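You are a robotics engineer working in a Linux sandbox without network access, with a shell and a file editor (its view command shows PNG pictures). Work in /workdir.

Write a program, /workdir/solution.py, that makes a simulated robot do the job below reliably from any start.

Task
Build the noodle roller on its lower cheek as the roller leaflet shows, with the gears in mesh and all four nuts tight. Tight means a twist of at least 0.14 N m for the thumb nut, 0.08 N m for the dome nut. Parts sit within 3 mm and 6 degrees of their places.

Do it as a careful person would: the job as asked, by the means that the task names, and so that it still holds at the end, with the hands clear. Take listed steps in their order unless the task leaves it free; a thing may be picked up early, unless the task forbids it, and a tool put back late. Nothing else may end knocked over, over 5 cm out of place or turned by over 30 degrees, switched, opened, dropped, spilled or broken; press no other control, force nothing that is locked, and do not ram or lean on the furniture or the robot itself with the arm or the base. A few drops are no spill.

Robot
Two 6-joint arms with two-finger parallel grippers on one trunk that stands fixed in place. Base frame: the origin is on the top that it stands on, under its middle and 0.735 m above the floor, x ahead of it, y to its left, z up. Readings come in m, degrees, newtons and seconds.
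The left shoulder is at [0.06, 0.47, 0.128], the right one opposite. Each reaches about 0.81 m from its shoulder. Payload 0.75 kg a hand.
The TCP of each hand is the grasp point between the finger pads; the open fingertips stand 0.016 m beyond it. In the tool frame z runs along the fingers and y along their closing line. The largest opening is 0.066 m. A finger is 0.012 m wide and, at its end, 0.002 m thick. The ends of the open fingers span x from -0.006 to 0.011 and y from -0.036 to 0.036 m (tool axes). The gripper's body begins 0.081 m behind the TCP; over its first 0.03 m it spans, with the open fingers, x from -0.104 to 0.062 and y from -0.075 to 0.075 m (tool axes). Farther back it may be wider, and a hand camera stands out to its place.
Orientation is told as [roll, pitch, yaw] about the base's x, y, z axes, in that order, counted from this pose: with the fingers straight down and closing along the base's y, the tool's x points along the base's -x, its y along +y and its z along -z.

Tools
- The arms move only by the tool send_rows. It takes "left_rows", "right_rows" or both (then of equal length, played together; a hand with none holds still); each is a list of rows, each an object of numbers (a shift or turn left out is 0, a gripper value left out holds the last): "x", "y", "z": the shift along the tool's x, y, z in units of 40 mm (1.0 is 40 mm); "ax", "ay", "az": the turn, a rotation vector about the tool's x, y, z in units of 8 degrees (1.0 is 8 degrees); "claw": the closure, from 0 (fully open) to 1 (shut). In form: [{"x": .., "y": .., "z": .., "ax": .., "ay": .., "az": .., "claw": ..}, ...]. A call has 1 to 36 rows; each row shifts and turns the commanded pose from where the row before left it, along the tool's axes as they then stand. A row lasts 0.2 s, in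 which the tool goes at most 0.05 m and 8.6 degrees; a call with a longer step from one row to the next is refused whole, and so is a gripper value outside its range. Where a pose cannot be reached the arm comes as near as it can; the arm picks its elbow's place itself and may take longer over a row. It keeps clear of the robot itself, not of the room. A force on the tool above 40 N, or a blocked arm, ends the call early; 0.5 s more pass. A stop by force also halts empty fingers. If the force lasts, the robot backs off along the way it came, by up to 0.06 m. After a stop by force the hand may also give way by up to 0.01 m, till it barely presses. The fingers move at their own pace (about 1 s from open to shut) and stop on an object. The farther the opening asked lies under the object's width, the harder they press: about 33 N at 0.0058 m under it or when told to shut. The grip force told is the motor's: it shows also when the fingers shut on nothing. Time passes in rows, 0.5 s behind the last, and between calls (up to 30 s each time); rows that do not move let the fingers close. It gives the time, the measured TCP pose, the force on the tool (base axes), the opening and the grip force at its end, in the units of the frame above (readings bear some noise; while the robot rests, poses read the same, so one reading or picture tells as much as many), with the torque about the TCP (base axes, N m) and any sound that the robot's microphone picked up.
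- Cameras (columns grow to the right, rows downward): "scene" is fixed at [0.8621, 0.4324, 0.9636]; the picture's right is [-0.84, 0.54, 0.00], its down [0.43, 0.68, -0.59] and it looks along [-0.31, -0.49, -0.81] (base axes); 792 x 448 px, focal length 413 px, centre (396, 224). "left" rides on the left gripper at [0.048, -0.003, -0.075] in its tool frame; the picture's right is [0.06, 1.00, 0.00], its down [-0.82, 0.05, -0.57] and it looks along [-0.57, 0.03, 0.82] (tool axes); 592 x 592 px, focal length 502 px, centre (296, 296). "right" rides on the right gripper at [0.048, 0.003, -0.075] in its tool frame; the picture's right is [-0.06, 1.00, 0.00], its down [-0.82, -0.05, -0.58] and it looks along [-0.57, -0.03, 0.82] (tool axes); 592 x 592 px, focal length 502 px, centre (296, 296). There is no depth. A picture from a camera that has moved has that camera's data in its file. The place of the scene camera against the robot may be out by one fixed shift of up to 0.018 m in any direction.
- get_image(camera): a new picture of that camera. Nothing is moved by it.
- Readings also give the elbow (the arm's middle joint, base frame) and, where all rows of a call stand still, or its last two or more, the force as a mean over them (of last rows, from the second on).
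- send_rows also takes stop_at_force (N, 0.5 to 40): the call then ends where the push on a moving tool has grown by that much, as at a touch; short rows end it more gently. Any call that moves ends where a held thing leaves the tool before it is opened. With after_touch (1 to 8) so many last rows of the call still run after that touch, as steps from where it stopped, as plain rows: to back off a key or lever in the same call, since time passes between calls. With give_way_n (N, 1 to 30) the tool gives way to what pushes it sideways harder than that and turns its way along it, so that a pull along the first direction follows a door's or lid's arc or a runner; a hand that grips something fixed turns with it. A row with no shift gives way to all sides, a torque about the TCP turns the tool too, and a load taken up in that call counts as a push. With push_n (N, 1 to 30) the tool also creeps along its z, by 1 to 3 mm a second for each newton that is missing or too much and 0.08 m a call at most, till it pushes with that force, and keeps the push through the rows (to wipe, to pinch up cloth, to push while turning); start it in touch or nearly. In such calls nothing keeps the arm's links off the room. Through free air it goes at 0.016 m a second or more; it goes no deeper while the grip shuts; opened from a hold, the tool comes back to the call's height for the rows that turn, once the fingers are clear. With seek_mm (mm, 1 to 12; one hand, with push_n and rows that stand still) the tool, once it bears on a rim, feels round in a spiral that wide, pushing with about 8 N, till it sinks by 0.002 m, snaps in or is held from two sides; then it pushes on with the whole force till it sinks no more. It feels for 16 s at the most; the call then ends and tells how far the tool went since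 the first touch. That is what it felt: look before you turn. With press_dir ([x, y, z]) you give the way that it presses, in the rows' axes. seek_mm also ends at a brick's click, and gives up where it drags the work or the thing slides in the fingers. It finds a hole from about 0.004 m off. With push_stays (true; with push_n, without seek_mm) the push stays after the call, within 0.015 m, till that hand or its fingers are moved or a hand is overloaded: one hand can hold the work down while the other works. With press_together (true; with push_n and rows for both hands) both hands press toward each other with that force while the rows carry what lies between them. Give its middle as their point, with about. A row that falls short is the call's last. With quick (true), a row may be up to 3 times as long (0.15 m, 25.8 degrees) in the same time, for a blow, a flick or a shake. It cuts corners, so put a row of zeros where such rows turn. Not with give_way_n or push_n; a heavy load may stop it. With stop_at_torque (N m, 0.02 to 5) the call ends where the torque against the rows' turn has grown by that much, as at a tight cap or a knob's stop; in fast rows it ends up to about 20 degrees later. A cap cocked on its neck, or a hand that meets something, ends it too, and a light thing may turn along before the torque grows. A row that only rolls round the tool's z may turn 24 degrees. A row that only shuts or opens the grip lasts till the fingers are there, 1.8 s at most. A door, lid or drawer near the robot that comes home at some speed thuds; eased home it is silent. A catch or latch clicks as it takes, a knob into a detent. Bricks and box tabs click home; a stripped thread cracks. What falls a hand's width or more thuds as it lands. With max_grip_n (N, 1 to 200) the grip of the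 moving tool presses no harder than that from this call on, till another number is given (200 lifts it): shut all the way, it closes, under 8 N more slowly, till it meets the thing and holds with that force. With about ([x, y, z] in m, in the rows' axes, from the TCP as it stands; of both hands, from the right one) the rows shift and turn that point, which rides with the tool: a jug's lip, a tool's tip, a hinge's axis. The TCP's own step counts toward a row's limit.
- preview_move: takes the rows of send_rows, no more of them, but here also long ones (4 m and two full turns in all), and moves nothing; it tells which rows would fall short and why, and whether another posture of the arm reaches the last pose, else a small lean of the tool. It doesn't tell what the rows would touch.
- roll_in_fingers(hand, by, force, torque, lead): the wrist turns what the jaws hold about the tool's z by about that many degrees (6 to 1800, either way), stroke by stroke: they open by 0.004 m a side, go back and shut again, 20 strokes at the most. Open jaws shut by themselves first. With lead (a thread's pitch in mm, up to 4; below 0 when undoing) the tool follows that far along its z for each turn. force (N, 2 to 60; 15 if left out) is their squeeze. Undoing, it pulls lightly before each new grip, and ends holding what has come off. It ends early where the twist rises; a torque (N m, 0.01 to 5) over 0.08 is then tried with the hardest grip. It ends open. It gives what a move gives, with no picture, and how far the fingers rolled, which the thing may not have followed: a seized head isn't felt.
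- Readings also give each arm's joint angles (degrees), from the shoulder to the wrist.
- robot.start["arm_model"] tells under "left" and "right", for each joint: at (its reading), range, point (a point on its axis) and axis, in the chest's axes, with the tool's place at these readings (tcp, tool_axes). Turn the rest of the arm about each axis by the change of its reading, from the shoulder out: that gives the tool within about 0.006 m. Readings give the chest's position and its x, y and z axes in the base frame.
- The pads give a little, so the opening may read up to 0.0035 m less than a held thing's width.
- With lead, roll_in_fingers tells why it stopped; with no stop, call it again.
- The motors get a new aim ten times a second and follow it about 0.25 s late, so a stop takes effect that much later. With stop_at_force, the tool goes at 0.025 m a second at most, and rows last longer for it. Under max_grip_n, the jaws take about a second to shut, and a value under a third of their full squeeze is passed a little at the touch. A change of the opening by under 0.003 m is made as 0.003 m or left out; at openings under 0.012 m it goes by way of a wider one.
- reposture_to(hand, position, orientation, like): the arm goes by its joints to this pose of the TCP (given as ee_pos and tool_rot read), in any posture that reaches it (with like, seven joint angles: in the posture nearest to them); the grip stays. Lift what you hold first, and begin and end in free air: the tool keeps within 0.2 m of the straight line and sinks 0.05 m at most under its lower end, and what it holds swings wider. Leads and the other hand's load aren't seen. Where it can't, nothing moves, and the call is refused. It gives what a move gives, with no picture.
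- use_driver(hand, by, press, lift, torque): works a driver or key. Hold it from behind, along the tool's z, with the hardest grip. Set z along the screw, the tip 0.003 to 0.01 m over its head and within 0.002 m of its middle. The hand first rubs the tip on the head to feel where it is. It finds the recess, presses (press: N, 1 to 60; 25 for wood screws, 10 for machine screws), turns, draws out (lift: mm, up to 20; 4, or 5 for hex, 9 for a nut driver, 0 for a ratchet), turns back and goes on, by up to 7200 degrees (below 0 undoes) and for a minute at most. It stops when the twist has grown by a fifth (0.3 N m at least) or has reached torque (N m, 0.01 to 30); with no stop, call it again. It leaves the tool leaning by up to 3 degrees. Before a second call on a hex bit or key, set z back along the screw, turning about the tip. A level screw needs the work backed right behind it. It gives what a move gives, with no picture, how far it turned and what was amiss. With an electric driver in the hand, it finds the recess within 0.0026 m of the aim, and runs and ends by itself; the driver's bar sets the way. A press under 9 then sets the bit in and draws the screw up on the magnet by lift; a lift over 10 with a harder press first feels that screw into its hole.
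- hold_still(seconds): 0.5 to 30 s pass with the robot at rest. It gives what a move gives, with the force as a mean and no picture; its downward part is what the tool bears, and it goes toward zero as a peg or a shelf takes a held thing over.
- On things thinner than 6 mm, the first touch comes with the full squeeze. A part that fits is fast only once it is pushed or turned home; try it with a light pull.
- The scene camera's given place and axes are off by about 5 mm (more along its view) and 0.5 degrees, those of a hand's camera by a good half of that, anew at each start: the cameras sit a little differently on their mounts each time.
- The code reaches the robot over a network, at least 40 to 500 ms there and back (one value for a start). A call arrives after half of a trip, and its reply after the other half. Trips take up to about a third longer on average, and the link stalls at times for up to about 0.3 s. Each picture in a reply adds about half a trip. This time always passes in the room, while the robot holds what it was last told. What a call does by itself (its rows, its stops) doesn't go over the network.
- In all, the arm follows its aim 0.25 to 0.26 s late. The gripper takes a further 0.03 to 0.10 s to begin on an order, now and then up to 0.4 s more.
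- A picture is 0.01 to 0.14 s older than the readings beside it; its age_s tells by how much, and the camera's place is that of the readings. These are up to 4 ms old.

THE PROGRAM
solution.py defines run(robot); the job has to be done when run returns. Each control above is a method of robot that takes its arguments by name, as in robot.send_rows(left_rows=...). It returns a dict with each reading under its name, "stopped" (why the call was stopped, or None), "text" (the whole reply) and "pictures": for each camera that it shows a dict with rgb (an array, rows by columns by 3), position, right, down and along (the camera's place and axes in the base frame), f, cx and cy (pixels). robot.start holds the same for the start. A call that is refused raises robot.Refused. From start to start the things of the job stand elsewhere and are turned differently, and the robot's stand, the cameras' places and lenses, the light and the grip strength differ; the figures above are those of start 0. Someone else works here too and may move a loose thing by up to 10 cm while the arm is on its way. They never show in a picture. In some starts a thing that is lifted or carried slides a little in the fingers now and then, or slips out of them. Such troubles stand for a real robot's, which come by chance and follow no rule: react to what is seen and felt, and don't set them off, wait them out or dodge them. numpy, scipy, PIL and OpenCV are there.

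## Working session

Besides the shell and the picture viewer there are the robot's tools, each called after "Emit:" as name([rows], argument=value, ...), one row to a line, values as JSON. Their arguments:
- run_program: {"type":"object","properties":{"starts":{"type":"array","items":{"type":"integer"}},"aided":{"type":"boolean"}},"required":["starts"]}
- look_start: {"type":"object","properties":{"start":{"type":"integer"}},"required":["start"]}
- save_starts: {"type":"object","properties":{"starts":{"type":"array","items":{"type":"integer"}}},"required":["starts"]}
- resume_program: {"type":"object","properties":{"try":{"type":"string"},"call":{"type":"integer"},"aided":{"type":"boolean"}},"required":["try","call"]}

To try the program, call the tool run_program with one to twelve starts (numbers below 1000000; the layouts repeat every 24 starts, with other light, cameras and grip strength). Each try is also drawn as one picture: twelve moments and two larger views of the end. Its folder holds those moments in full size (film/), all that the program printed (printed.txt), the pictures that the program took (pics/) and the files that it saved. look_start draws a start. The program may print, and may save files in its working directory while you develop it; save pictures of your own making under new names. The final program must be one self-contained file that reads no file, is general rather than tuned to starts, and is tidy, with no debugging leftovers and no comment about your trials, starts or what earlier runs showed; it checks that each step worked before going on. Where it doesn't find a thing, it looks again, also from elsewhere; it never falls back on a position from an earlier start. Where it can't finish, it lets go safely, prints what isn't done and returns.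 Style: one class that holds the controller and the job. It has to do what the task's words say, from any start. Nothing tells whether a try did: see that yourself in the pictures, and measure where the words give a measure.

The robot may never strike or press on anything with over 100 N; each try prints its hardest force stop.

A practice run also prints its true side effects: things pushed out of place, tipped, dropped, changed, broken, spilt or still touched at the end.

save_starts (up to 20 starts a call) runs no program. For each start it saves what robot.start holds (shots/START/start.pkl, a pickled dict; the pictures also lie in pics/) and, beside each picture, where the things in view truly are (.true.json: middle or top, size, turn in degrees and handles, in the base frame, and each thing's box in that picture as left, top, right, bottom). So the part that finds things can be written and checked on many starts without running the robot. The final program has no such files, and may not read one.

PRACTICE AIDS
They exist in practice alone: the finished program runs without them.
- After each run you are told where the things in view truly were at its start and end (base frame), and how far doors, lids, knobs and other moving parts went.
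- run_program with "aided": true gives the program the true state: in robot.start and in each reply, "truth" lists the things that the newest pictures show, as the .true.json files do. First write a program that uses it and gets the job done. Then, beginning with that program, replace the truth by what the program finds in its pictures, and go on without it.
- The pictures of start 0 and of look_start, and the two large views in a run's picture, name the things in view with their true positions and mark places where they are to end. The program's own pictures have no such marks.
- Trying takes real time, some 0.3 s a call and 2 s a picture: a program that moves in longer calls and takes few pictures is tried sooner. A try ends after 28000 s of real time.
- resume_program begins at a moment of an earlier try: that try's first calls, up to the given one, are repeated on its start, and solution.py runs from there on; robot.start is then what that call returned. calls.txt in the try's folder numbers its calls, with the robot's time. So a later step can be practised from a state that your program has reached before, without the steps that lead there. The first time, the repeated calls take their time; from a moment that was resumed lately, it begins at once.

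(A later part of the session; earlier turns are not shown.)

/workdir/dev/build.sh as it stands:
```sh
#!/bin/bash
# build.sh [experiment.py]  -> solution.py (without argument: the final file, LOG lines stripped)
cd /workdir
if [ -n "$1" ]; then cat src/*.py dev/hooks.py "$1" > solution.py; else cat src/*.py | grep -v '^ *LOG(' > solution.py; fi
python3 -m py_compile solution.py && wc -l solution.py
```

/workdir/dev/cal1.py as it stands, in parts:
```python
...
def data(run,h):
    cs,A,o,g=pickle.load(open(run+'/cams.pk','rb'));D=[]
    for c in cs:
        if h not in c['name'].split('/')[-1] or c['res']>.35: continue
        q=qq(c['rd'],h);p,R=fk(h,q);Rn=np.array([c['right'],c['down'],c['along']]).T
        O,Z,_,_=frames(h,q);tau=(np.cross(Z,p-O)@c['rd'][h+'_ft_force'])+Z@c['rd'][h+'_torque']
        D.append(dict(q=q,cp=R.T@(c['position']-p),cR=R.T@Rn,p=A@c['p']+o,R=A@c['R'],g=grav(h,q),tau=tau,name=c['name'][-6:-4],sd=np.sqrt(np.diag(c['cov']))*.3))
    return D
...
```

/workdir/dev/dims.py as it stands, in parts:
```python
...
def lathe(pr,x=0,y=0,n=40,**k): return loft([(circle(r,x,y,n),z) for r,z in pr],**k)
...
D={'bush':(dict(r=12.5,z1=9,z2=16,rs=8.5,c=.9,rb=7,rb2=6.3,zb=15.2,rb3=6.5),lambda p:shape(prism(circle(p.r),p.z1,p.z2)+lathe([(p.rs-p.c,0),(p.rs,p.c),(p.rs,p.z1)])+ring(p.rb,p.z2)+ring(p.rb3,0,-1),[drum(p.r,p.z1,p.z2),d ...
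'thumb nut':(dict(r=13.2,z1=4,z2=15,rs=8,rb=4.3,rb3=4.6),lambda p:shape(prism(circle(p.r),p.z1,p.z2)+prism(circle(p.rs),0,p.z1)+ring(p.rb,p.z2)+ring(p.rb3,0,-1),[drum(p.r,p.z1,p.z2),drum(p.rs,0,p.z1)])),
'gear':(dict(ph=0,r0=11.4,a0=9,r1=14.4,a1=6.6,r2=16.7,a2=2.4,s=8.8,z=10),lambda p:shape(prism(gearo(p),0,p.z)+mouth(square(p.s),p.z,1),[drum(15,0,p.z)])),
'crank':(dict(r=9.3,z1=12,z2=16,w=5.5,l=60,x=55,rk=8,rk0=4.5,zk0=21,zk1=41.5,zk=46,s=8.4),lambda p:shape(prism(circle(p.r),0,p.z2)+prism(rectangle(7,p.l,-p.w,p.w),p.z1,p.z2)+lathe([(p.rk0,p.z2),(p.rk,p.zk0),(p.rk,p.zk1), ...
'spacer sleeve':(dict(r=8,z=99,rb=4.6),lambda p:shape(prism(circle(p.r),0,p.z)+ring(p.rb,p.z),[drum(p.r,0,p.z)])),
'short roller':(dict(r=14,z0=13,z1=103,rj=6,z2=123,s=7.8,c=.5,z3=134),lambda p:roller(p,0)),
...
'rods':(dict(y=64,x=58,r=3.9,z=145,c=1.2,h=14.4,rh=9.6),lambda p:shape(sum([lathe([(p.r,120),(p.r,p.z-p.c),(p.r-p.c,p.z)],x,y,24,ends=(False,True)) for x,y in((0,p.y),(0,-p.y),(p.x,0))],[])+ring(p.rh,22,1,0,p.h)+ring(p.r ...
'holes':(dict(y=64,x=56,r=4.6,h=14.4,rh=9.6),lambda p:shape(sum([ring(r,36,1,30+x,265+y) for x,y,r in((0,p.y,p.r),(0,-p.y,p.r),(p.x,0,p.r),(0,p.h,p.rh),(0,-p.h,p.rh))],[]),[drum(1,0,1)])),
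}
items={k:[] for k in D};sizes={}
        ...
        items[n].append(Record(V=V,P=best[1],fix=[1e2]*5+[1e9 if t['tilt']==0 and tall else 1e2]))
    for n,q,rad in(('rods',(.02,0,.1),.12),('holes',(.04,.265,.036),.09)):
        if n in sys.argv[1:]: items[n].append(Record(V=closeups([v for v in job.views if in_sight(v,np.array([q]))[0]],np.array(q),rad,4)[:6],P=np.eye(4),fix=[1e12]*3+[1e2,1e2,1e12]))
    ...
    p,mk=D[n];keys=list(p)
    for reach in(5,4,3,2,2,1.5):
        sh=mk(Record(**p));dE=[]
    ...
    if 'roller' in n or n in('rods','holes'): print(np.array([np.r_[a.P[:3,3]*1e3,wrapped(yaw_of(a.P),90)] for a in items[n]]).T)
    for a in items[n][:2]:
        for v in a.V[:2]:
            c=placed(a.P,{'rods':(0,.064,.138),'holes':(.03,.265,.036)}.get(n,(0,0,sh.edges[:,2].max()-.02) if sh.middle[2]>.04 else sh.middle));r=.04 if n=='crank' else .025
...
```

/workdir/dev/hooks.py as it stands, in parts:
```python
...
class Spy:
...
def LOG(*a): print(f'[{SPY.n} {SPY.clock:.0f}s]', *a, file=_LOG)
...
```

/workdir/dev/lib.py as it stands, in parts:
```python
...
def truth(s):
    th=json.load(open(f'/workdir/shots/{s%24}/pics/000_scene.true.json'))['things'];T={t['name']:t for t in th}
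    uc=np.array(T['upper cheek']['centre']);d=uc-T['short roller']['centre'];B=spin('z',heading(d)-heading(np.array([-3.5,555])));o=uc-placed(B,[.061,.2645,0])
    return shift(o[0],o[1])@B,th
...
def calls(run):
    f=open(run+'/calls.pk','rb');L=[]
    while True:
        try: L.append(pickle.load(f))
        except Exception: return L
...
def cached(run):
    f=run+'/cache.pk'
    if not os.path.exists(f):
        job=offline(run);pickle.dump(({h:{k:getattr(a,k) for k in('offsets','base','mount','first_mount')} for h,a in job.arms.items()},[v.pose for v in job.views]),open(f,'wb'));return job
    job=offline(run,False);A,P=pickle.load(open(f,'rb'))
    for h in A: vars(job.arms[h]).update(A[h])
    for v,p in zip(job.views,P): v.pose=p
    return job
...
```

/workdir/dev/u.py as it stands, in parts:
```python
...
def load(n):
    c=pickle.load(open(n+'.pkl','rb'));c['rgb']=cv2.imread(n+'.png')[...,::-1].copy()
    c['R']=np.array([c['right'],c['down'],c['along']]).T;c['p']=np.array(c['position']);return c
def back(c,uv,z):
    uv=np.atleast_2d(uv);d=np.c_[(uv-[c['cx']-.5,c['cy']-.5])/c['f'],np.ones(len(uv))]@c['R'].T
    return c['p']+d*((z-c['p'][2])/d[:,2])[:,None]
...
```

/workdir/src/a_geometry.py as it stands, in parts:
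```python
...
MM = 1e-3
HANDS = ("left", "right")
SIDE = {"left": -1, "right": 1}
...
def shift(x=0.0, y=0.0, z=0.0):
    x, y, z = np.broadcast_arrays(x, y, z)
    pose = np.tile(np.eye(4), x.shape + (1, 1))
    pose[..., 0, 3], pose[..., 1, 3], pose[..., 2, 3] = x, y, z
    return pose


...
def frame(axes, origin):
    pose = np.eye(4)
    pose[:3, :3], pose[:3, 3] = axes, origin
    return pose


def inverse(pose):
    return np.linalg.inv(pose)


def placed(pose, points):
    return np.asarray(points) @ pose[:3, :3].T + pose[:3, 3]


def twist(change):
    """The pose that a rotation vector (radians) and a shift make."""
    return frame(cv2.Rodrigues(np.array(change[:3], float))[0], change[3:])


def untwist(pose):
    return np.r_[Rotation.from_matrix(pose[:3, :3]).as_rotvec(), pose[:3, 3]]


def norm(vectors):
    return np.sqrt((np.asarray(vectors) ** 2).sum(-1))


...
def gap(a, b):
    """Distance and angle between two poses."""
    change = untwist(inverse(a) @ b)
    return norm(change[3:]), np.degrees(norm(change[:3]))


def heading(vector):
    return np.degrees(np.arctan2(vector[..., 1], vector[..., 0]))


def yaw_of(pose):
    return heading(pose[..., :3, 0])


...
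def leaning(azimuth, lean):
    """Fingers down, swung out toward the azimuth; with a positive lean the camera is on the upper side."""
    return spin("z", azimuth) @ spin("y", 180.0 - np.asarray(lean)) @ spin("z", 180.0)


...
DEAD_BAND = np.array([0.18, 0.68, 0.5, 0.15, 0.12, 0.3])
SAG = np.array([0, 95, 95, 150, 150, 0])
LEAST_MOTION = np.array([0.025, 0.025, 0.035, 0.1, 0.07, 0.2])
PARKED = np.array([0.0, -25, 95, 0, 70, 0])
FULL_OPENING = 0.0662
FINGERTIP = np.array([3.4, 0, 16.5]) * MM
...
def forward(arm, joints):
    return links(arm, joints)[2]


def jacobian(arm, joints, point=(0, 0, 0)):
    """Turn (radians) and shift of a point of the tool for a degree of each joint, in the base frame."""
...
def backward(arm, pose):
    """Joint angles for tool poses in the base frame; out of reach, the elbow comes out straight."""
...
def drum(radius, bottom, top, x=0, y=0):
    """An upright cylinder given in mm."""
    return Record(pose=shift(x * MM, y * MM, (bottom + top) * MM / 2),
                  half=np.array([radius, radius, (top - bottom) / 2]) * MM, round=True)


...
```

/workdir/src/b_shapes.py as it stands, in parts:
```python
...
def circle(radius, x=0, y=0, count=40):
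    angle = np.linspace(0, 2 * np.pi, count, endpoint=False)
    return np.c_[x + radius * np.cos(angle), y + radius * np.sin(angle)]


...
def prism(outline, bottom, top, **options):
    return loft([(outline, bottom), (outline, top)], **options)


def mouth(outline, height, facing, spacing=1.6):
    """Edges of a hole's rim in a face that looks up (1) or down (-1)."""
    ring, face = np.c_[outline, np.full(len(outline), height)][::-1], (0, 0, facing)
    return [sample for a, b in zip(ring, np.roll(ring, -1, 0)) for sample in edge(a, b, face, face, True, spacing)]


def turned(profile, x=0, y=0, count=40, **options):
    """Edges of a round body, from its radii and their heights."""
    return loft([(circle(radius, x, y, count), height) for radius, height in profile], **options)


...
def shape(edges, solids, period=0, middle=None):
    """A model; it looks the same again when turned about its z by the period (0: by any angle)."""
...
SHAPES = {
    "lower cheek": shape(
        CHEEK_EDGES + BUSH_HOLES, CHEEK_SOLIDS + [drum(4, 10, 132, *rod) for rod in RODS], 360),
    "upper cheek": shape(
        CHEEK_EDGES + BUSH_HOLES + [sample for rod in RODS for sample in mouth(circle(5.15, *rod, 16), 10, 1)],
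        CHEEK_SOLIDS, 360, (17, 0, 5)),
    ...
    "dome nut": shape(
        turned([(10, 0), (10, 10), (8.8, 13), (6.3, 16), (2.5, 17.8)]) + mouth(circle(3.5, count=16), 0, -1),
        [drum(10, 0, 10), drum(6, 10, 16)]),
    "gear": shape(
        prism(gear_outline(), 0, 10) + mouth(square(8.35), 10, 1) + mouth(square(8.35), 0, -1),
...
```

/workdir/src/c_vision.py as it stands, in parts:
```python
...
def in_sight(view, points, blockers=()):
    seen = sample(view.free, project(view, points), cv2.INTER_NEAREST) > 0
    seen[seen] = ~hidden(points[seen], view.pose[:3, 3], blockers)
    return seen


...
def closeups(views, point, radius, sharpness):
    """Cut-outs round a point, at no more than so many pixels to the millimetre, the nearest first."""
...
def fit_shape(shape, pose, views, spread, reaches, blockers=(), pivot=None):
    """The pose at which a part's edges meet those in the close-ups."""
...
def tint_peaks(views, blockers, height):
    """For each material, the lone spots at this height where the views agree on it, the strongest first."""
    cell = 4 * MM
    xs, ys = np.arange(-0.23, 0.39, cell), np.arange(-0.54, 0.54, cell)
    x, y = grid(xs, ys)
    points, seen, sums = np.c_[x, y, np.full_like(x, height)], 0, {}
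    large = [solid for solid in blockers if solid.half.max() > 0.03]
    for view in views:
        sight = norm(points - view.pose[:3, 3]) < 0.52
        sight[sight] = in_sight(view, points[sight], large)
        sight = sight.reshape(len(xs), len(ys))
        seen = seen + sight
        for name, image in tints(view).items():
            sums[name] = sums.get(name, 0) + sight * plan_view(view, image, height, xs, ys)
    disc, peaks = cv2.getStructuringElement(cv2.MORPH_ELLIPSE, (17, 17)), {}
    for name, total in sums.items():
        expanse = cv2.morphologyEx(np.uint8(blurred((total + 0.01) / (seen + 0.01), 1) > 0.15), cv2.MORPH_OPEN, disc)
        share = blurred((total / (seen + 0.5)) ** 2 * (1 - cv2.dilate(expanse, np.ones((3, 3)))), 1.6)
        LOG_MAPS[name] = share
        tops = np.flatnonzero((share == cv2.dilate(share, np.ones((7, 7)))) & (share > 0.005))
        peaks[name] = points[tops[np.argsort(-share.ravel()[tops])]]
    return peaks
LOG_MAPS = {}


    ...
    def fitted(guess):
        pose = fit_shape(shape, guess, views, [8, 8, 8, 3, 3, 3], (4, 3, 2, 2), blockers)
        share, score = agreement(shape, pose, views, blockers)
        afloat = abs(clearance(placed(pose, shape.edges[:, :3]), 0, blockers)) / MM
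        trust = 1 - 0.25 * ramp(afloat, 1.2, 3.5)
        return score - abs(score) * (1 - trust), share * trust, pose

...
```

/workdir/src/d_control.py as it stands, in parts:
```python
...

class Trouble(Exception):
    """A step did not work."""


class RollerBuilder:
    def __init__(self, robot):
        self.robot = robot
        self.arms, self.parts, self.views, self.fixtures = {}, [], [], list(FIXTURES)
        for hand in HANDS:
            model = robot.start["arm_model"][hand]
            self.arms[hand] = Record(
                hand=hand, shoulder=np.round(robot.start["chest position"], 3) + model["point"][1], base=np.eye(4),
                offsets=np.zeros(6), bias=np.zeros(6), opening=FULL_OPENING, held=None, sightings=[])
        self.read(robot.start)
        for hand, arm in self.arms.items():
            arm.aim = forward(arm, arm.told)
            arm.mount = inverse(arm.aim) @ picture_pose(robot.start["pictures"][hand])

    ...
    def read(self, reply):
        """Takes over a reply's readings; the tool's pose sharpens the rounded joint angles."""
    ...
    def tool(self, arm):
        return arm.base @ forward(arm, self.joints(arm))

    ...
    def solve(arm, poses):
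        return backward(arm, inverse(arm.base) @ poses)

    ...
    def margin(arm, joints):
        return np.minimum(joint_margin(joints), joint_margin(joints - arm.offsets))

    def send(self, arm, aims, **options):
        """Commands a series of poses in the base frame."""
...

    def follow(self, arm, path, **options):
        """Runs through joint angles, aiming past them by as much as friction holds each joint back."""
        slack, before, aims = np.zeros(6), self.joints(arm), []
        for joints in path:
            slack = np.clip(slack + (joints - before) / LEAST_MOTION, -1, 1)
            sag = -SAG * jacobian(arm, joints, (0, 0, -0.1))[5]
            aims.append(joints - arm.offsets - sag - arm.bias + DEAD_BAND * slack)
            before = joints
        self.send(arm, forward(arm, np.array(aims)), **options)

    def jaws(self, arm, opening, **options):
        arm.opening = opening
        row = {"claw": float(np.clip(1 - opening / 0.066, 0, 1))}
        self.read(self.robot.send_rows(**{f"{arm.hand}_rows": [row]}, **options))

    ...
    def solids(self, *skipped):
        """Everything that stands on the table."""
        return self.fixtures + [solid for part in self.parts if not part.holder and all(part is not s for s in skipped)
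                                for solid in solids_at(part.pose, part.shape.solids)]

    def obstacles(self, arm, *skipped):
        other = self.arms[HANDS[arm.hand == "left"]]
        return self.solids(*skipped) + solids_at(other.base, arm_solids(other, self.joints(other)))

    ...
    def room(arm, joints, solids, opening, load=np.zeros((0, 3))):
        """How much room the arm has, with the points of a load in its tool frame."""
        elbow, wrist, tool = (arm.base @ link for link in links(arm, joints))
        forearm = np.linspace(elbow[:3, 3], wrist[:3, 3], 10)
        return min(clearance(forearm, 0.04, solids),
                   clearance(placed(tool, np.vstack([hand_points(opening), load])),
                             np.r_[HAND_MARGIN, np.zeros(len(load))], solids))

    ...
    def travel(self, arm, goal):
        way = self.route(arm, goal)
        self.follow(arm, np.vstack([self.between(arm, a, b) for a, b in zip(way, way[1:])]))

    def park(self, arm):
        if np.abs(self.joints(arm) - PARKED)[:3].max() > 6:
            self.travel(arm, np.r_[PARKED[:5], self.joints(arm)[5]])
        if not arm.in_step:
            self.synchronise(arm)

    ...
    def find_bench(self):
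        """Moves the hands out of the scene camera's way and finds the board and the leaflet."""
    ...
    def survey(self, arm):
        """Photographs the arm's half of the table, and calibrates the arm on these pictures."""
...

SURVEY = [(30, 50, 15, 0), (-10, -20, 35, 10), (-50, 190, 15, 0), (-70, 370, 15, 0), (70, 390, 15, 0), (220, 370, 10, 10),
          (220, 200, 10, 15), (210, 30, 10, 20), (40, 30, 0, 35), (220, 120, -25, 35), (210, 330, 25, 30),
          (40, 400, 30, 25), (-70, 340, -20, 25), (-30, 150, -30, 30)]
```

```bash
cd /workdir && python3 - <<'E'
s=open('dev/dims.py').read()
s=s.replace("'holes':(dict","'dome':(dict(r=11,z1=13,r1=10,r2=8.5,z2=17.5,r3=5,z3=21),lambda p:shape(prism(circle(p.r),0,p.z1)+lathe([(p.r1,p.z1),(p.r2,p.z2),(p.r3,p.z3)],ends=(False,True)),[drum(p.r,0,p.z1),drum(p.r2,p.z1,p.z2),drum(p.r3,p.z2,p.z3)])),\n'holes':(dict",1)
s=s.replace("    for n,q,rad in((","""    if 'dome' in sys.argv[1:] and r[14:] not in('23','15'):
        q=placed(pickle.load(open('tmp/dome.pk','rb'))[r],(0,0,.009));q[2]=.022;V=closeups([v for v in job.views if in_sight(v,q[None],job.solids())[0]],q,.025,4)[:8]
        items['dome'].append(Record(V=V,P=fit_shape(D['dome'][1](Record(**D['dome'][0])),shift(*q[:2],.012),V,[.01,.01,.01,3,3,.01],(8,6,4,3)),fix=[1e12]*3+[1e2,1e2,1e12]))
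    for n,q,rad in((""",1).replace("items[n][:2]:","items[n][:8]:")
open('dev/dims.py','w').write(s)
E
python3 dev/dims.py dome; grep -l "dome" shots/*/pics/*.true.json | head; grep -h -A14 '"dome nut"' $(grep -l "dome" shots/*/pics/*.true.json | head -1) | tr -d ' \n' | head -c 600
```

```text
dome 10 {'r': 10.87, 'z1': 10.62, 'r1': 10.83, 'r2': 9.01, 'z2': 15.08, 'r3': 3.74, 'z3': 19.34} None
```

View /workdir/tmp/a.jpg

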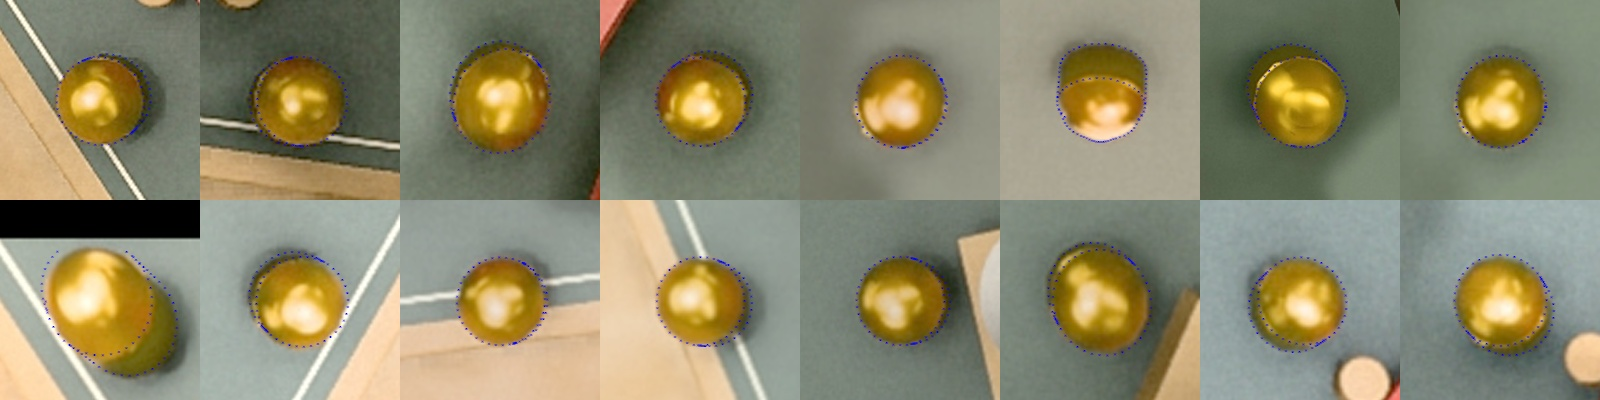

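```bash
cd /workdir && sed -i "s/V=closeups(\[v for v in job.views if in_sight(v,q\[None\],job.solids())\[0\]\],q,.025,4)\[:8\]/V=closeups([v for v in job.views if in_sight(v,q[None],job.solids())[0]],q,.025,4);V=V[:2]+sorted(V[2:],key=lambda v:unit(v.pose[:3,3]-q)[2])[:3]/; s/dict(r=11,z1=13,r1=10,r2=8.5,z2=17.5,r3=5,z3=21)/dict(r=10.85,z1=12,r1=10.3,r2=8.5,z2=17,r3=4.5,z3=20)/; s/(8,6,4,3)),fix/(5,4,3,2)),fix/; s/for v in a.V\[:2\]:/for v in a.V[0:3:2]:/" dev/dims.py && python3 dev/dims.py dome
```

```text
dome 10 {'r': 10.86, 'z1': 10.57, 'r1': 11.01, 'r2': 8.3, 'z2': 15.86, 'r3': 4.58, 'z3': 18.57} None
```

View /workdir/tmp/a.jpg

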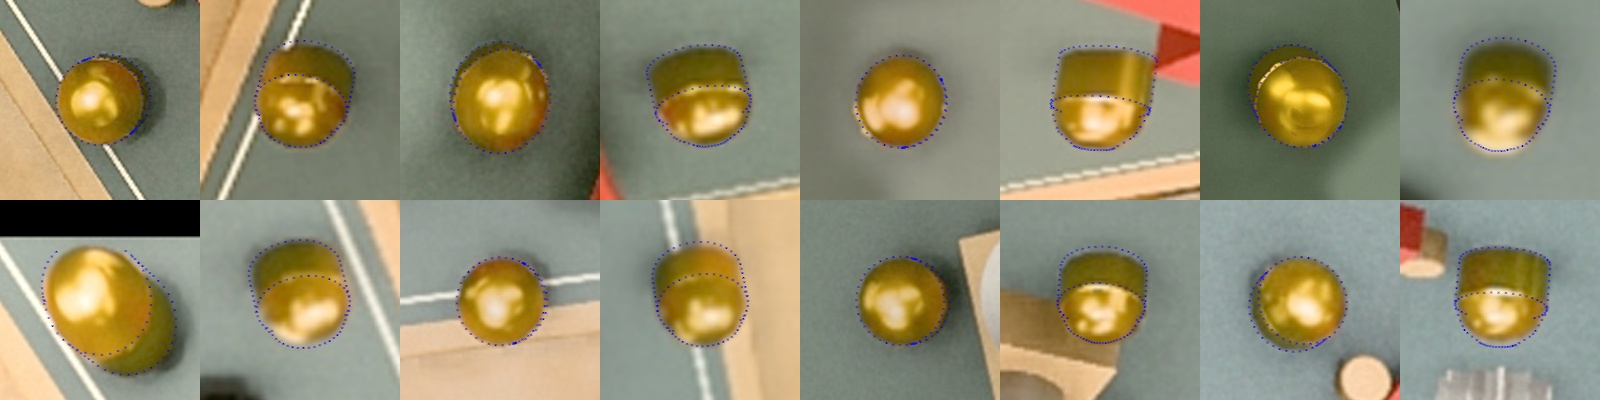

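```bash
cd /workdir && sed -i "s/dict(r=10.85,z1=12,r1=10.3,/dict(z0=1.2,r=10.85,z1=12,r1=10.3,/; s/prism(circle(p.r),0,p.z1)+lathe(\[(p.r1,p.z1)/prism(circle(p.r),p.z0,p.z1)+lathe([(p.r1,p.z1)/; s/\[drum(p.r,0,p.z1),drum(p.r2/[drum(p.r,p.z0,p.z1),drum(p.r2/; s/for reach in(5,4,3,2,2,1.5)/for reach in(3,3,2,2,2,1.5,1.5,1.5)/" dev/dims.py && python3 dev/dims.py dome
```

```text
dome 10 {'z0': 0.36, 'r': 10.83, 'z1': 11.21, 'r1': 10.75, 'r2': 8.37, 'z2': 15.81, 'r3': 4.26, 'z3': 18.81} None
```

```bash
cd /workdir && python3 - <<'E'
s=open('src/b_shapes.py').read()
a=s.index('        turned([(10, 0), (10, 10)');b=s.index('    "gear": shape(')
s=s[:a]+'''        prism(circle(10.8), 0.4, 11.4) + turned([(10.4, 11.4), (8.4, 16), (4.3, 19.1)], ends=(False, True))
        + mouth(circle(3.8, count=16), 0, -1), [drum(10.8, 0.4, 11.4), drum(8.4, 11.4, 16), drum(4.3, 16, 19)]),
'''+s[b:]
open('src/b_shapes.py','w').write(s)
s=open('src/c_vision.py').read()
s=s.replace("        LOG_MAPS[name] = share\n","").replace("LOG_MAPS = {}\n","")
open('src/c_vision.py','w').write(s)
s=open('src/d_control.py').read()
a=s.index('\n\nSURVEY = [')
sv=s[a:].strip()
s=s[:a].replace('class Trouble(Exception):',sv+'\n\n\nclass Trouble(Exception):')
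open('src/d_control.py','w').write(s)
E
cat > tmp/t.py <<'E'
exec(open('dev/lib.py').read())
for s in range(24):
    K,th=truth(s);o=K[:2,3];out=f'{s} o={o*1e3} yaw {yaw_of(K):.0f} '
    for y in(.47,-.47):
        d=o-(.06,y);out+=f' d={norm(d)*1e3:.0f} az={heading(d)-yaw_of(K):.0f}'
    far=sorted([(min(norm(np.array(t['centre'][:2])-(.06,y)) for y in(.47,-.47)),t['name']) for t in th])[-2:]
    print(out,[(round(d*1e3),n) for d,n in far])
# stiffness regression
for r in sorted(glob.glob('runs/010*'))[:4]:
    L=calls(r);job=cached(r);X={h:[] for h in HANDS}
    for name,k,o in L[1:]:
        if name=='get_image': continue
        job.read(o)
        for h,a in job.arms.items():
            if name=='reposture_to' and k['hand']==h: a.aim=frame(Rotation.from_euler('xyz',k['orientation'],degrees=True).as_matrix()*(-1,1,-1),k['position']);a.ok=1
            for w in k.get(h+'_rows',[]): a.aim=a.aim@twist(np.r_[np.radians([8*w.get(n,0) for n in('ax','ay','az')]),[.04*w.get(n,0) for n in 'xyz']])
            if k.get(h+'_rows')==[{}] and hasattr(a,'ok'): X[h].append((backward(a,a.aim)-a.told-SAG*jacobian(a,a.told,(0,0,-.1))[5],-np.degrees(jacobian(a,a.told)).T@np.r_[o[h+'_torque'],o[h+'_ft_force']]))
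    for h in HANDS:
        Z=np.array(X[h]);print(r,h,np.array([np.polyfit(Z[:,0,j],Z[:,1,j],1)[0] for j in range(6)]),np.array([np.corrcoef(Z[:,0,j],Z[:,1,j])[0,1] for j in range(6)]))
E
python3 tmp/t.py
```

```text
0 o=[474.75 -60.19] yaw -2  d=673 az=-50 d=583 az=47 [(732, 'gear'), (741, 'bush')]
1 o=[483.64 -22.69] yaw -2  d=650 az=-48 d=616 az=48 [(719, 'crank'), (746, 'gear')]
2 o=[486.41 -30.1 ] yaw 2  d=657 az=-51 d=613 az=44 [(726, 'crank'), (731, 'bush')]
3 o=[419.19 -42.77] yaw 0  d=626 az=-55 d=558 az=50 [(695, 'bush'), (723, 'crank')]
4 o=[410.81  42.37] yaw -4  d=553 az=-47 d=621 az=60 [(637, 'gear'), (713, 'gear')]
5 o=[406.19 -22.77] yaw 0  d=602 az=-55 d=566 az=52 [(689, 'gear'), (726, 'thumb nut')]
6 o=[406.44 -28.4 ] yaw 4  d=607 az=-60 d=561 az=47 [(673, 'gear'), (698, 'gear')]
7 o=[401.59  22.38] yaw 3  d=563 az=-56 d=599 az=52 [(637, 'bush'), (698, 'gear')]
8 o=[442.43  16.35] yaw -1  d=593 az=-49 d=619 az=53 [(731, 'bush'), (751, 'gear')]
9 o=[448.91 -69.77] yaw -1  d=665 az=-54 d=558 az=46 [(720, 'crank'), (727, 'thumb nut')]
10 o=[392.33 -77.81] yaw -2  d=641 az=-56 d=514 az=52 [(645, 'crank'), (665, 'thumb nut')]
11 o=[378.19 -26.77] yaw 0  d=590 az=-58 d=546 az=54 [(587, 'bush'), (657, 'crank')]
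12 o=[461.96 -17.32] yaw 4  d=632 az=-55 d=605 az=44 [(691, 'bush'), (703, 'gear')]
13 o=[389.57 -41.75] yaw -3  d=609 az=-54 d=540 az=56 [(661, 'crank'), (683, 'bush')]
14 o=[403.65  72.37] yaw 6  d=526 az=-56 d=642 az=51 [(633, 'bush'), (648, 'bush')]
15 o=[414.93 -52.  ] yaw 1  d=631 az=-57 d=548 az=48 [(707, 'bush'), (711, 'thumb nut')]
16 o=[431.49  17.29] yaw 1  d=586 az=-52 d=613 az=51 [(691, 'bush'), (767, 'bush')]
17 o=[414.15  49.01] yaw 0  d=550 az=-50 d=628 az=55 [(584, 'gear'), (682, 'bush')]
18 o=[418.91 -61.77] yaw -1  d=642 az=-55 d=544 az=49 [(712, 'gear'), (743, 'thumb nut')]
19 o=[405.75 -35.19] yaw -2  d=612 az=-54 d=556 az=54 [(711, 'thumb nut'), (727, 'gear')]
20 o=[443.75  46.81] yaw -2  d=571 az=-46 d=644 az=55 [(695, 'bush'), (751, 'gear')]
21 o=[437.51 -16.61] yaw -5  d=616 az=-47 d=590 az=55 [(691, 'gear'), (705, 'bush')]
22 o=[407.61  46.53] yaw -3  d=548 az=-47 d=623 az=59 [(659, 'bush'), (742, 'gear')]
23 o=[433.46  -6.45] yaw -7  d=605 az=-45 d=595 az=59 [(736, 'gear'), (751, 'crank')]
runs/010_start1 left [ 0.71 -0.34  1.14 -0.01 -0.59  0.09] [ 0.23 -0.26  0.37 -0.01 -0.11  0.38]
runs/010_start1 right [-0.04 -0.28  1.85  0.25 -0.31  0.18] [-0.02 -0.22  0.5   0.21 -0.06  0.83]
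runs/010_start10 left [ 2.61 -0.85  2.43  0.11 -1.69  0.14] [ 0.63 -0.67  0.7   0.16 -0.24  0.64]
runs/010_start10 right [ 1.03 -0.64  2.85  0.21 -0.1   0.16] [ 0.56 -0.41  0.77  0.17 -0.02  0.76]
runs/010_start11 left [ 0.91 -0.13  1.46  0.05 -0.29  0.21] [ 0.58 -0.12  0.54  0.03 -0.07  0.7 ]
runs/010_start11 right [ 1.   -0.18  3.43  0.32 -3.92  0.16] [ 0.55 -0.13  0.91  0.33 -0.55  0.79]
runs/010_start15 left [ 0.3  -0.02  2.29 -0.07  0.36  0.11] [ 0.11 -0.02  0.61 -0.07  0.06  0.45]
runs/010_start15 right [ 0.5  -0.23  3.55 -0.12  3.13  0.11] [ 0.21 -0.15  0.7  -0.16  0.42  0.64]
```

```bash
cd /workdir && python3 - <<'E'
s=open('src/d_control.py').read()
a=s.index('    def follow(');b=s.index('    def jaws(')
s=s[:a]+'''    def follow(self, arm, path, push=None, **options):
        """Runs through joint angles, aiming past them by as much as friction holds each joint back.

        push is the force that the tool is to exert; without one it is in free air, and the friction is learnt.
        """
        start, slack, aims = self.joints(arm), np.zeros(6), []
        for before, joints in zip([start, *path], path):
            slack = np.clip(slack + (joints - before) / LEAST_MOTION, -1, 1)
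            lead = arm.bias + arm.band * slack + SAG * jacobian(arm, joints, (0, 0, -0.1))[5]
            if push is not None:
                lead += np.degrees(push @ arm.base[:3, :3] @ jacobian(arm, joints, FINGERTIP)[3:]) / STIFFNESS
            aims.append(joints - arm.offsets + lead)
        self.send(arm, forward(arm, np.array(aims)), **options)
        if push is None:
            moved, lead = self.joints(arm) - start, path[-1] - self.joints(arm) + arm.band * slack
            stuck = (np.abs(moved) < 0.7 * LEAST_MOTION) & (len(path) == 1)
            way = slack if len(path) > 1 else np.sign(np.where(stuck, lead, moved))
            surprise = np.where(stuck, np.abs(lead) > arm.band, 1) * (lead - way * (arm.band - 0.05 * stuck))
            arm.bias = arm.bias + (0.8 if len(path) > 1 else 0.4) * surprise
            arm.band = np.clip(arm.band + 0.1 * way * np.clip(surprise, -0.3, 0.3), DEAD_BAND / 2, 2 * DEAD_BAND)

    def line(self, arm, start, goal, step):
        """Joint angles along a straight way between two tool poses."""
        change = untwist(inverse(start) @ goal)
        count = int(max(norm(change[3:]), 0.15 * norm(change[:3])) / step) + 1
        return self.solve(arm, np.array([start @ twist(change * (k + 1) / count) for k in range(count)]))

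    def glide(self, arm, goal, step=6 * MM, **options):
        self.follow(arm, self.line(arm, self.tool(arm), goal, step), **options)

    def settle(self, arm, goal, tolerance, point=FINGERTIP):
        """Corrects the tool's pose until a point of it lies within the tolerance."""
        for attempt in range(14):
            miss = placed(goal, point) - placed(self.tool(arm), point)
            size = max(norm(miss * (1, 1, 0.6)), 0.6 * MM * gap(goal, self.tool(arm))[1])
            if size < tolerance * (1 + attempt / 10):
                return
            self.glide(arm, goal)

'''+s[b:]
s=s.replace("bias=np.zeros(6), opening=FULL_OPENING, held=None, sightings=[])","bias=np.zeros(6), band=DEAD_BAND, held=None)").replace("        arm.opening = opening\n","")
open('src/d_control.py','w').write(s)
s=open('src/a_geometry.py').read()
s=s.replace("LEAST_MOTION =","STIFFNESS = np.array([2.0, 4.0, 4.0, 1.0, 1.0, 0.28])\nLEAST_MOTION =")
open('src/a_geometry.py','w').write(s)
s=open('dev/hooks.py').read()
s+='''
def CHECK(job, name):
    r = job.robot; job.robot = None
    job.reply = {a: b for a, b in job.reply.items() if a != 'pictures'}
    class P(_pk.Pickler):
        def persistent_id(s, o):
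            for k, sh in SHAPES.items():
                if o is sh: return ('shape', k)
            if isinstance(o, np.ndarray) and o.dtype == np.uint8 and o.size > 1e5:
                return ('img', cv2.imencode('.jpg' if o.ndim == 3 else '.png', o, [cv2.IMWRITE_JPEG_QUALITY, 97, cv2.IMWRITE_JPEG_SAMPLING_FACTOR, cv2.IMWRITE_JPEG_SAMPLING_FACTOR_444] if o.ndim == 3 else [])[1].tobytes())
    with open(f'state_{SPY.n}.pk', 'wb') as f: P(f).dump(vars(job))
    job.robot = r; LOG('CHECK', name)
def RESUME(robot, path):
    class U(_pk.Unpickler):
        def persistent_load(s, i): return SHAPES[i[1]] if i[0] == 'shape' else cv2.imdecode(np.frombuffer(i[1], np.uint8), -1)
    job = RollerBuilder.__new__(RollerBuilder); vars(job).update(U(open('/workdir/runs/' + path + '.pk', 'rb')).load())
    job.robot = Spy(robot, int(path.rsplit('_', 1)[1])); old = [a.told for a in job.arms.values()]
    if 'left_ee_pos' in robot.start: job.read(robot.start)
    LOG('resumed', np.array([a.told for a in job.arms.values()]) - old)
    return job
'''
open('dev/hooks.py','w').write(s)
E
cat > exp/settle.py <<'E'
def run(robot):
    try:
        job = RollerBuilder(Spy(robot))
        job.find_bench()
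        D = []; PR = []
        for arm in job.arms.values(): job.survey(arm)
        CHECK(job, 'surveyed')
        base = job.arms['left'].base
        for t in robot.start['truth']:
            if t['name'] in ('bush', 'thumb nut', 'gear', 'crank'): job.fixtures.append(drum(45 if t['name'] == 'crank' else 22, 0, t['foot_top_z'][1] * 1000 + 3, *placed(base, t['centre'])[:2] * 1000))
        for arm in job.arms.values():
            s = -SIDE[arm.hand]; job.jaws(arm, 0)
            for p, daz, lean in (((0, 0, .17), 0, -45), ((0, 0, .18), 20, 42), ((.1, s * .13, .04), 0, -45), ((.1, s * .13, .04), -20, 35)):
                az = heading(p - placed(arm.base, arm.shoulder)) + daz + 180 * (lean < 0)
                G = shift(*p) @ leaning(az, lean) @ shift(*-FINGERTIP)
                if job.margin(arm, job.solve(arm, shift(z=.03) @ G)) < 2 or job.room(arm, job.solve(arm, G), job.obstacles(arm), 0) < .012: LOG('skip', p); continue
                job.travel(arm, job.solve(arm, shift(z=.03) @ G))
                for rep in range(3):
                    E = []
                    for k in range(7):
                        q0 = job.joints(arm); b = arm.bias, arm.band; job.glide(arm, G)
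                        E.append((placed(job.tool(arm), FINGERTIP) - p) * 1e3); D.append((arm.hand, k, q0, job.solve(arm, G), job.joints(arm), backward(arm, arm.aim) + arm.offsets, *b, E[-1]))
                    job.glide(arm, shift(z=-.005) @ job.tool(arm), .002); d = (placed(job.tool(arm), FINGERTIP) - p) * 1e3 - E[-1]
                    LOG(arm.hand, p, lean, norm(np.array(E)[:, :2]), np.array(E)[:, 2], 'down', d)
                    job.glide(arm, shift(z=.02) @ G)
                LOG(job.joints(arm), arm.bias, arm.band)
                if p[2] < .1 and lean < 0 and job.room(arm, job.solve(arm, shift(z=-.022) @ G), job.obstacles(arm)[1:], 0) > .005:
                    G = shift(z=-.022) @ G; job.settle(arm, G, .0007)
                    for f in ((0, 0, -3), (0, 0, -8), (0, 0, -14), (0, 0, -20), (5, 0, -20), (-5, 0, -20), (0, 5, -20), (0, -5, -20), (0, 0, -10), (0, 0, -3)):
                        job.follow(arm, job.solve(arm, np.array([shift(z=-.003) @ G] * 2)), push=np.array(f)); job.read(job.robot.hold_still(seconds=.5)); o = job.reply
                        LOG('press', f, placed(job.tool(arm), FINGERTIP) * 1e3, o[arm.hand + '_ft_force'])
                        PR.append((arm.hand, backward(arm, arm.aim) - arm.told, -np.degrees(jacobian(arm, arm.told)).T @ np.r_[o[arm.hand + '_torque'], o[arm.hand + '_ft_force']]))
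                    job.glide(arm, shift(z=.03) @ G)
            job.park(arm)
        _pk.dump((D, PR), open('data.pk', 'wb'))
    except Exception: LOG(_tb.format_exc())
E
dev/build.sh exp/settle.py
```

```text
1196 solution.py
```

Emit:
run_program(starts=[11,13], aided=true)

```text
start 11: the program ran to its end; ended at 235 s after 207 calls; force stops 0; side effects: none; picture: runs/011_start11/film.png
truly, at the start (base frame, m): bush middle [0.338, -0.387, 0.02], turned -146.0 degrees; bush middle [0.48, -0.382, 0.02], turned -78.0 degrees; bush middle [0.58, -0.197, 0.02], turned -141.0 degrees; upper cheek middle [0.438, 0.238, 0.031], turned 91.0 degrees; bush middle [0.352, 0.104, 0.02], turned 21.0 degrees; spacer sleeve middle [0.348, -0.218, 0.062], turned 91.0 degrees; short roller middle [0.444, -0.317, 0.081], turned 91.0 degrees; spacer sleeve middle [0.349, -0.338, 0.062], turned 91.0 degrees; gear middle [0.381, 0.357, 0.015], turned -13.0 degrees; long roller middle [0.443, -0.237, 0.094], turned 91.0 degrees; gear middle [0.594, 0.282, 0.017], turned -162.0 degrees; spacer sleeve middle [0.348, -0.278, 0.062], turned 91.0 degrees; crank middle [0.661, 0.205, 0.009], turned -103.0 degrees; thumb nut middle [0.286, 0.265, 0.01], turned 173.0 degrees; thumb nut middle [0.467, 0.112, 0.02], turned 60.0 degrees; thumb nut middle [0.315, 0.329, 0.02], turned -19.0 degrees
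truly, at the end (base frame, m): bush middle [0.338, -0.387, 0.02], turned -146.0 degrees; bush middle [0.48, -0.382, 0.02], turned -78.0 degrees; bush middle [0.58, -0.197, 0.02], turned -141.0 degrees; upper cheek middle [0.438, 0.238, 0.031], turned 91.0 degrees; bush middle [0.352, 0.104, 0.02], turned 21.0 degrees; spacer sleeve middle [0.348, -0.218, 0.062], turned 91.0 degrees; short roller middle [0.444, -0.317, 0.081], turned 91.0 degrees; spacer sleeve middle [0.349, -0.338, 0.062], turned 91.0 degrees; gear middle [0.381, 0.357, 0.015], turned -13.0 degrees; long roller middle [0.443, -0.237, 0.094], turned 91.0 degrees; gear middle [0.594, 0.282, 0.017], turned -162.0 degrees; spacer sleeve middle [0.348, -0.278, 0.062], turned 91.0 degrees; crank middle [0.661, 0.205, 0.009], turned -103.0 degrees; thumb nut middle [0.286, 0.265, 0.01], turned 173.0 degrees; thumb nut middle [0.467, 0.112, 0.02], turned 60.0 degrees; thumb nut middle [0.315, 0.329, 0.02], turned -19.0 degrees

start 13: the program ran to its end; ended at 306 s after 236 calls; force stops 0; side effects: none; picture: runs/011_start13/film.png
truly, at the start (base frame, m): bush middle [0.569, -0.207, 0.02], turned -103.0 degrees; bush middle [0.577, -0.024, 0.02], turned -68.0 degrees; bush middle [0.497, -0.2, 0.02], turned -102.0 degrees; upper cheek middle [0.465, 0.219, 0.031], turned 87.0 degrees; bush middle [0.393, -0.255, 0.02], turned -48.0 degrees; spacer sleeve middle [0.348, -0.231, 0.062], turned 87.0 degrees; short roller middle [0.438, -0.336, 0.081], turned 87.0 degrees; spacer sleeve middle [0.343, -0.351, 0.062], turned 87.0 degrees; gear middle [0.364, 0.081, 0.017], turned 107.0 degrees; long roller middle [0.442, -0.256, 0.094], turned 87.0 degrees; gear middle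 [0.514, -0.129, 0.017], turned 172.0 degrees; spacer sleeve middle [0.345, -0.291, 0.062], turned 87.0 degrees; crank middle [0.624, 0.126, 0.031], turned -153.0 degrees; thumb nut middle [0.563, -0.075, 0.02], turned -113.0 degrees; thumb nut middle [0.382, 0.193, 0.02], turned -176.0 degrees; thumb nut middle [0.364, 0.351, 0.014], turned -178.0 degrees
truly, at the end (base frame, m): bush middle [0.569, -0.207, 0.02], turned -103.0 degrees; bush middle [0.577, -0.024, 0.02], turned -68.0 degrees; bush middle [0.497, -0.2, 0.02], turned -102.0 degrees; upper cheek middle [0.465, 0.219, 0.031], turned 87.0 degrees; bush middle [0.393, -0.255, 0.02], turned -48.0 degrees; spacer sleeve middle [0.348, -0.231, 0.062], turned 87.0 degrees; short roller middle [0.438, -0.336, 0.081], turned 87.0 degrees; spacer sleeve middle [0.343, -0.351, 0.062], turned 87.0 degrees; gear middle [0.364, 0.081, 0.017], turned 107.0 degrees; long roller middle [0.442, -0.256, 0.094], turned 87.0 degrees; gear middle [0.514, -0.129, 0.017], turned 172.0 degrees; spacer sleeve middle [0.345, -0.291, 0.062], turned 87.0 degrees; crank middle [0.624, 0.126, 0.031], turned -153.0 degrees; thumb nut middle [0.563, -0.075, 0.02], turned -113.0 degrees; thumb nut middle [0.382, 0.193, 0.02], turned -176.0 degrees; thumb nut middle [0.364, 0.351, 0.014], turned -178.0 degrees
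```

```bash
cd /workdir; cut -d' ' -f3- runs/011_start13/log.txt | cut -c1-190; head -4 runs/011_start13/calls.txt | cut -c1-100; tail -2 runs/011_start13/calls.txt | cut -c1-100; ls runs/011_start13; grep -c . runs/011_start11/log.txt
```

```text
CHECK surveyed
left (0, 0, 0.17) -45 [0.59 0.13 1.02 1.8  2.06 2.38 1.66] [-1.01 -3.94  0.61  0.1   1.47  0.66  0.92] down [-0.2   0.78 -4.2 ]
left (0, 0, 0.17) -45 [1.11 0.74 0.66 2.03 0.25 0.45 0.75] [-0.48  0.45  2.35  2.79  0.86  0.53  0.65] down [-0.    0.79 -4.02]
left (0, 0, 0.17) -45 [2.15 0.26 1.92 0.78 0.31 0.49 1.01] [ 4.14  0.33 -1.48  2.52  1.19  0.89  1.02] down [-0.2 -0.1 -2.9]
[56.87 22.18 75.1  -0.33 37.73  0.06] [ 0.11 -0.47  0.03  0.19 -0.14 -0.02] [0.15 0.65 0.48 0.09 0.18 0.25]
left (0, 0, 0.18) 42 [0.51 0.56 1.07 1.22 1.82 2.15 2.53] [ 2.    0.08  1.43  1.94 -0.49  0.3  -0.14] down [-0.29 -0.73 -4.67]
left (0, 0, 0.18) 42 [2.05 1.68 0.41 1.06 1.25 0.25 0.32] [ 1.17 -0.35 -1.72  2.38  1.95 -0.12 -1.23] down [-0.29  1.   -5.69]
left (0, 0, 0.18) 42 [0.5  0.52 0.8  0.51 0.34 0.42 0.83] [ 0.78 -0.45  0.84  0.48 -0.29 -0.22  0.92] down [-0.23  0.33 -3.35]
[  63.02   24.87   68.43  -22.05   50.19 -145.36] [ 0.08 -0.18 -0.45 -0.36  0.09  0.17] [0.18 0.72 0.37 0.12 0.11 0.21]
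skip (0.1, 0.13, 0.04)
left (0.1, 0.13, 0.04) 35 [0.67 0.78 0.73 0.81 1.26 1.75 2.3 ] [ 0.86  0.53 -0.54  0.79  1.25  1.34 -2.83] down [ 1.01 -0.48 -5.63]
left (0.1, 0.13, 0.04) 35 [1.07 1.29 1.76 0.96 1.22 1.46 0.93] [ 3.59 -1.48 -1.75 -0.89  1.57  0.19 -1.64] down [ 0.21  0.28 -4.91]
left (0.1, 0.13, 0.04) 35 [2.43 0.65 1.03 0.44 0.37 0.33 1.07] [ 4.4  -0.98 -1.09 -1.01 -0.81  0.91  0.69] down [-0.75 -0.13 -9.95]
[ 36.24  29.76  84.91  24.52  35.99 138.66] [-0.06 -0.45 -0.3  -0.2   0.18  0.22] [0.24 0.69 0.35 0.07 0.08 0.15]
right (0, 0, 0.17) -45 [0.43 1.42 0.18 0.53 1.24 2.28 1.68] [-1.7   1.2  -0.45 -1.03  1.47 -0.9  -1.03] down [-0.25  0.52 -4.04]
right (0, 0, 0.17) -45 [1.33 2.   1.06 0.37 0.13 1.03 1.  ] [ 0.64 -0.32 -1.68 -1.84  4.01  4.14  3.65] down [ 0.08  0.33 -3.43]
right (0, 0, 0.17) -45 [0.42 0.51 2.14 0.31 0.46 0.6  1.02] [ 1.18 -0.26 -1.53 -0.54 -0.41  1.62 -1.68] down [ 0.41 -0.52 -6.4 ]
[51.4   8.13 95.89  0.11 31.08  0.3 ] [-0.04 -0.12 -0.22  0.1   0.09 -0.24] [0.23 0.52 0.46 0.18 0.12 0.19]
right (0, 0, 0.18) 42 [0.82 1.92 0.65 0.56 1.09 0.75 1.09] [-0.21 -1.96  1.44  0.3   0.54  1.44  1.29] down [-0.92 -0.37 -3.67]
right (0, 0, 0.18) 42 [0.92 2.02 0.83 0.46 0.14 0.33 0.94] [ 0.25  0.77 -0.31 -0.52  1.23  1.7   0.91] down [ 1.03 -0.28 -5.58]
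right (0, 0, 0.18) 42 [0.44 0.91 1.27 0.62 1.49 0.26 0.33] [ 0.76 -1.41  1.14  1.16 -2.49 -0.62 -0.13] down [ 0.81  1.6  -1.25]
[ 44.29  10.49  90.02  26.3   43.63 139.43] [-0.02 -0.18 -0.1  -0.07  0.16  0.07] [0.2  0.56 0.45 0.13 0.12 0.26]
skip (0.1, -0.13, 0.04)
skip (0.1, -0.13, 0.04)
1 3.2 s send_rows
2 4.1 s reposture_to
3 7.5 s send_rows
4 8.4 s reposture_to
235 302.1 s send_rows
236 305.6 s send_rows
calls.pk
calls.txt
data.pk
film
film.png
log.txt
pics
printed.txt
solution.py
state_91.pk
v
21
```

```bash
cd /workdir && grep -v down runs/011_start11/log.txt | cut -c1-150 | tail -8; cat > tmp/t.py <<'E'
exec(open('dev/lib.py').read())
D,PR=pickle.load(open('runs/011_start13/data.pk','rb'))
f=lambda a:' '.join('%4.0f'%(x*100) for x in a[:5])
print('wanted | moved | cmd-actual')
for h,k,q0,g,q,c,b,band,e in D[:7]+D[21:28]+D[42:49]+D[70:77]:
    print(k,f(g-q0),'|',f(q-q0),'|',f(c-q),'|',e.round(1))
E
python3 tmp/t.py
```

```text
[120 134s] [57.11 17.21 82.98  0.59 34.95 -0.56] [ 0.04 -0.44 -0.17 -0.62  0.21  0.61] [0.29 0.64 0.47 0.1  0.1  0.22]
[148 164s] [  63.25   19.92   76.24  -23.62   47.76 -143.34] [-0.07 -0.53  0.25 -0.01 -0.18  0.01] [0.26 0.69 0.36 0.07 0.09 0.16]
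[148 164s] skip (0.1, 0.13, 0.04)
[148 164s] skip (0.1, 0.13, 0.04)
[178 200s] [54.36  8.81 94.93 -0.08 31.48 -0.22] [-0.13 -0.47 -0.08  0.04  0.22 -0.12] [0.16 0.6  0.45 0.09 0.07 0.2 ]
[206 231s] [ 47.48  11.27  89.12  25.53  44.23 140.3 ] [-0.14 -0.48  0.21  0.34 -0.3  -0.13] [0.17 0.49 0.42 0.08 0.09 0.26]
[206 231s] skip (0.1, -0.13, 0.04)
[206 231s] skip (0.1, -0.13, 0.04)
wanted | moved | cmd-actual
0  -28   50  464   -6 -544 |  -29   72  440    9 -524 |  -37  -55    6   -2  -69 | [ 0.1 -0.6 -1. ]
1    1  -22   24  -15  -20 |    1    3   50   -9  -48 |  -17 -174  -22  -10  -39 | [-0.1 -0.1 -3.9]
2   -0  -25  -26   -6   29 |    2  -17  -45   17   29 |  -24 -203  -91  -25  -41 | [-0.1 -1.   0.6]
3   -2   -8   19  -23   -0 |  -14  -16   37  -48  -24 |  -29 -191  -22    6  -23 | [1.4 1.1 0.1]
4   12    8  -18   25   24 |   -4    3  -31   10   28 |    5  -98  -94   21  -33 | [1.8 1.  1.5]
5   16    6   12   16   -4 |   -2   -5   25   -8  -24 |   20  -90  -23   38  -20 | [1.9 1.4 0.7]
6   17   11  -13   24   20 |    1    2  -17   29   33 |   30  -54 -100   24  -35 | [1.2 1.2 0.9]
0    8   73  465 -210 -482 |    2   58  466 -199 -507 |   39  -29  -39  -35   -4 | [ 0.3 -0.4  2. ]
1    6   16   -1  -11   25 |   -2   12    5   -3   16 |   47  -27 -106  -42   37 | [0.5 0.3 0.1]
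2    8    4   -5   -8    9 |   26   21  -71  -10   90 |   33  -46  -99  -36  -48 | [-0.9 -0.6  1.4]
3  -18  -17   66    2  -81 |    4   -1    9  -38  -30 |   -3 -191   11   19  -84 | [-0.4 -1.2  1.9]
4  -23  -16   57   40  -51 |   -3  -19   82    8  -88 |  -16 -183  -45   41  -19 | [-1.3 -1.3 -0.5]
5  -20    2  -25   32   37 |    2    4  -29   22   36 |  -28  -48 -119   35   -6 | [-1.6 -1.4  0.3]
6  -22   -1    4   10    1 |   -2   -0   -1   28   11 |  -40 -153  -26   12  -30 | [-2.1 -1.3 -0.1]
0   -7  250  196  257 -377 |   -2  249  171  190 -358 |  -20  -30  -41   38   -5 | [0.6 0.2 0.9]
1   -5    1   25   67  -19 |   -1    1   21   82  -32 |  -24  -85  -40   13    9 | [ 0.2 -0.8  0.5]
2   -4   -0    4  -15   12 |   -1    2   -2  -40   38 |  -28 -115  -37   21   -6 | [-0.7  0.2 -0.5]
3   -3   -3    5   25  -26 |    3  -19   23   39  -39 |  -35 -189  -54   14    8 | [-0.7 -0.4  0.8]
4   -7   16  -18  -14   13 |  -24   -0   -8   12   13 |  -28  -46 -133  -22   12 | [0.7 1.1 1.2]
5   17   17  -10  -26    0 |   -0   -3    4  -14  -14 |   13  -32 -143  -24   20 | [1.1 1.4 1.3]
6   17   19  -14  -12   14 |   -1   60  -37  -28   14 |   25  -32 -141   -3   20 | [ 1.8  1.4 -2.8]
0   -7   84  267   46 -346 |  -28   59  293  109 -359 |  -27  -19  -44  -26   -7 | [ 0.2 -1.3  0.6]
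1   21   25  -26  -63   12 |    7   42  -68 -101   82 |   25  -39  -92   10  -55 | [ 1.6 -1.2 -0.3]
2   14  -17   41   38  -70 |    4   -0   37   31  -53 |   28 -153  -23    9  -50 | [ 0.8 -0.7 -1.7]
3   10  -17    5    8  -16 |   15    2    0   -3   -1 |   17 -166  -21   14  -57 | [-0.3  0.1 -1.8]
4   -6  -19    5   10  -15 |    1  -64   19  -19  -48 |  -30 -150  -35   42  -19 | [-0.1 -0.   4. ]
5   -7   45  -15   30   33 |  -10    1  -10  102   20 |  -26  -32 -119  -42   -4 | [-0.9  0.4  4.1]
6    3   44   -5  -72   13 |    1   17  -16 -110    3 |   20  -26 -105   24   -1 | [ 1.  -0.1  3.7]
```

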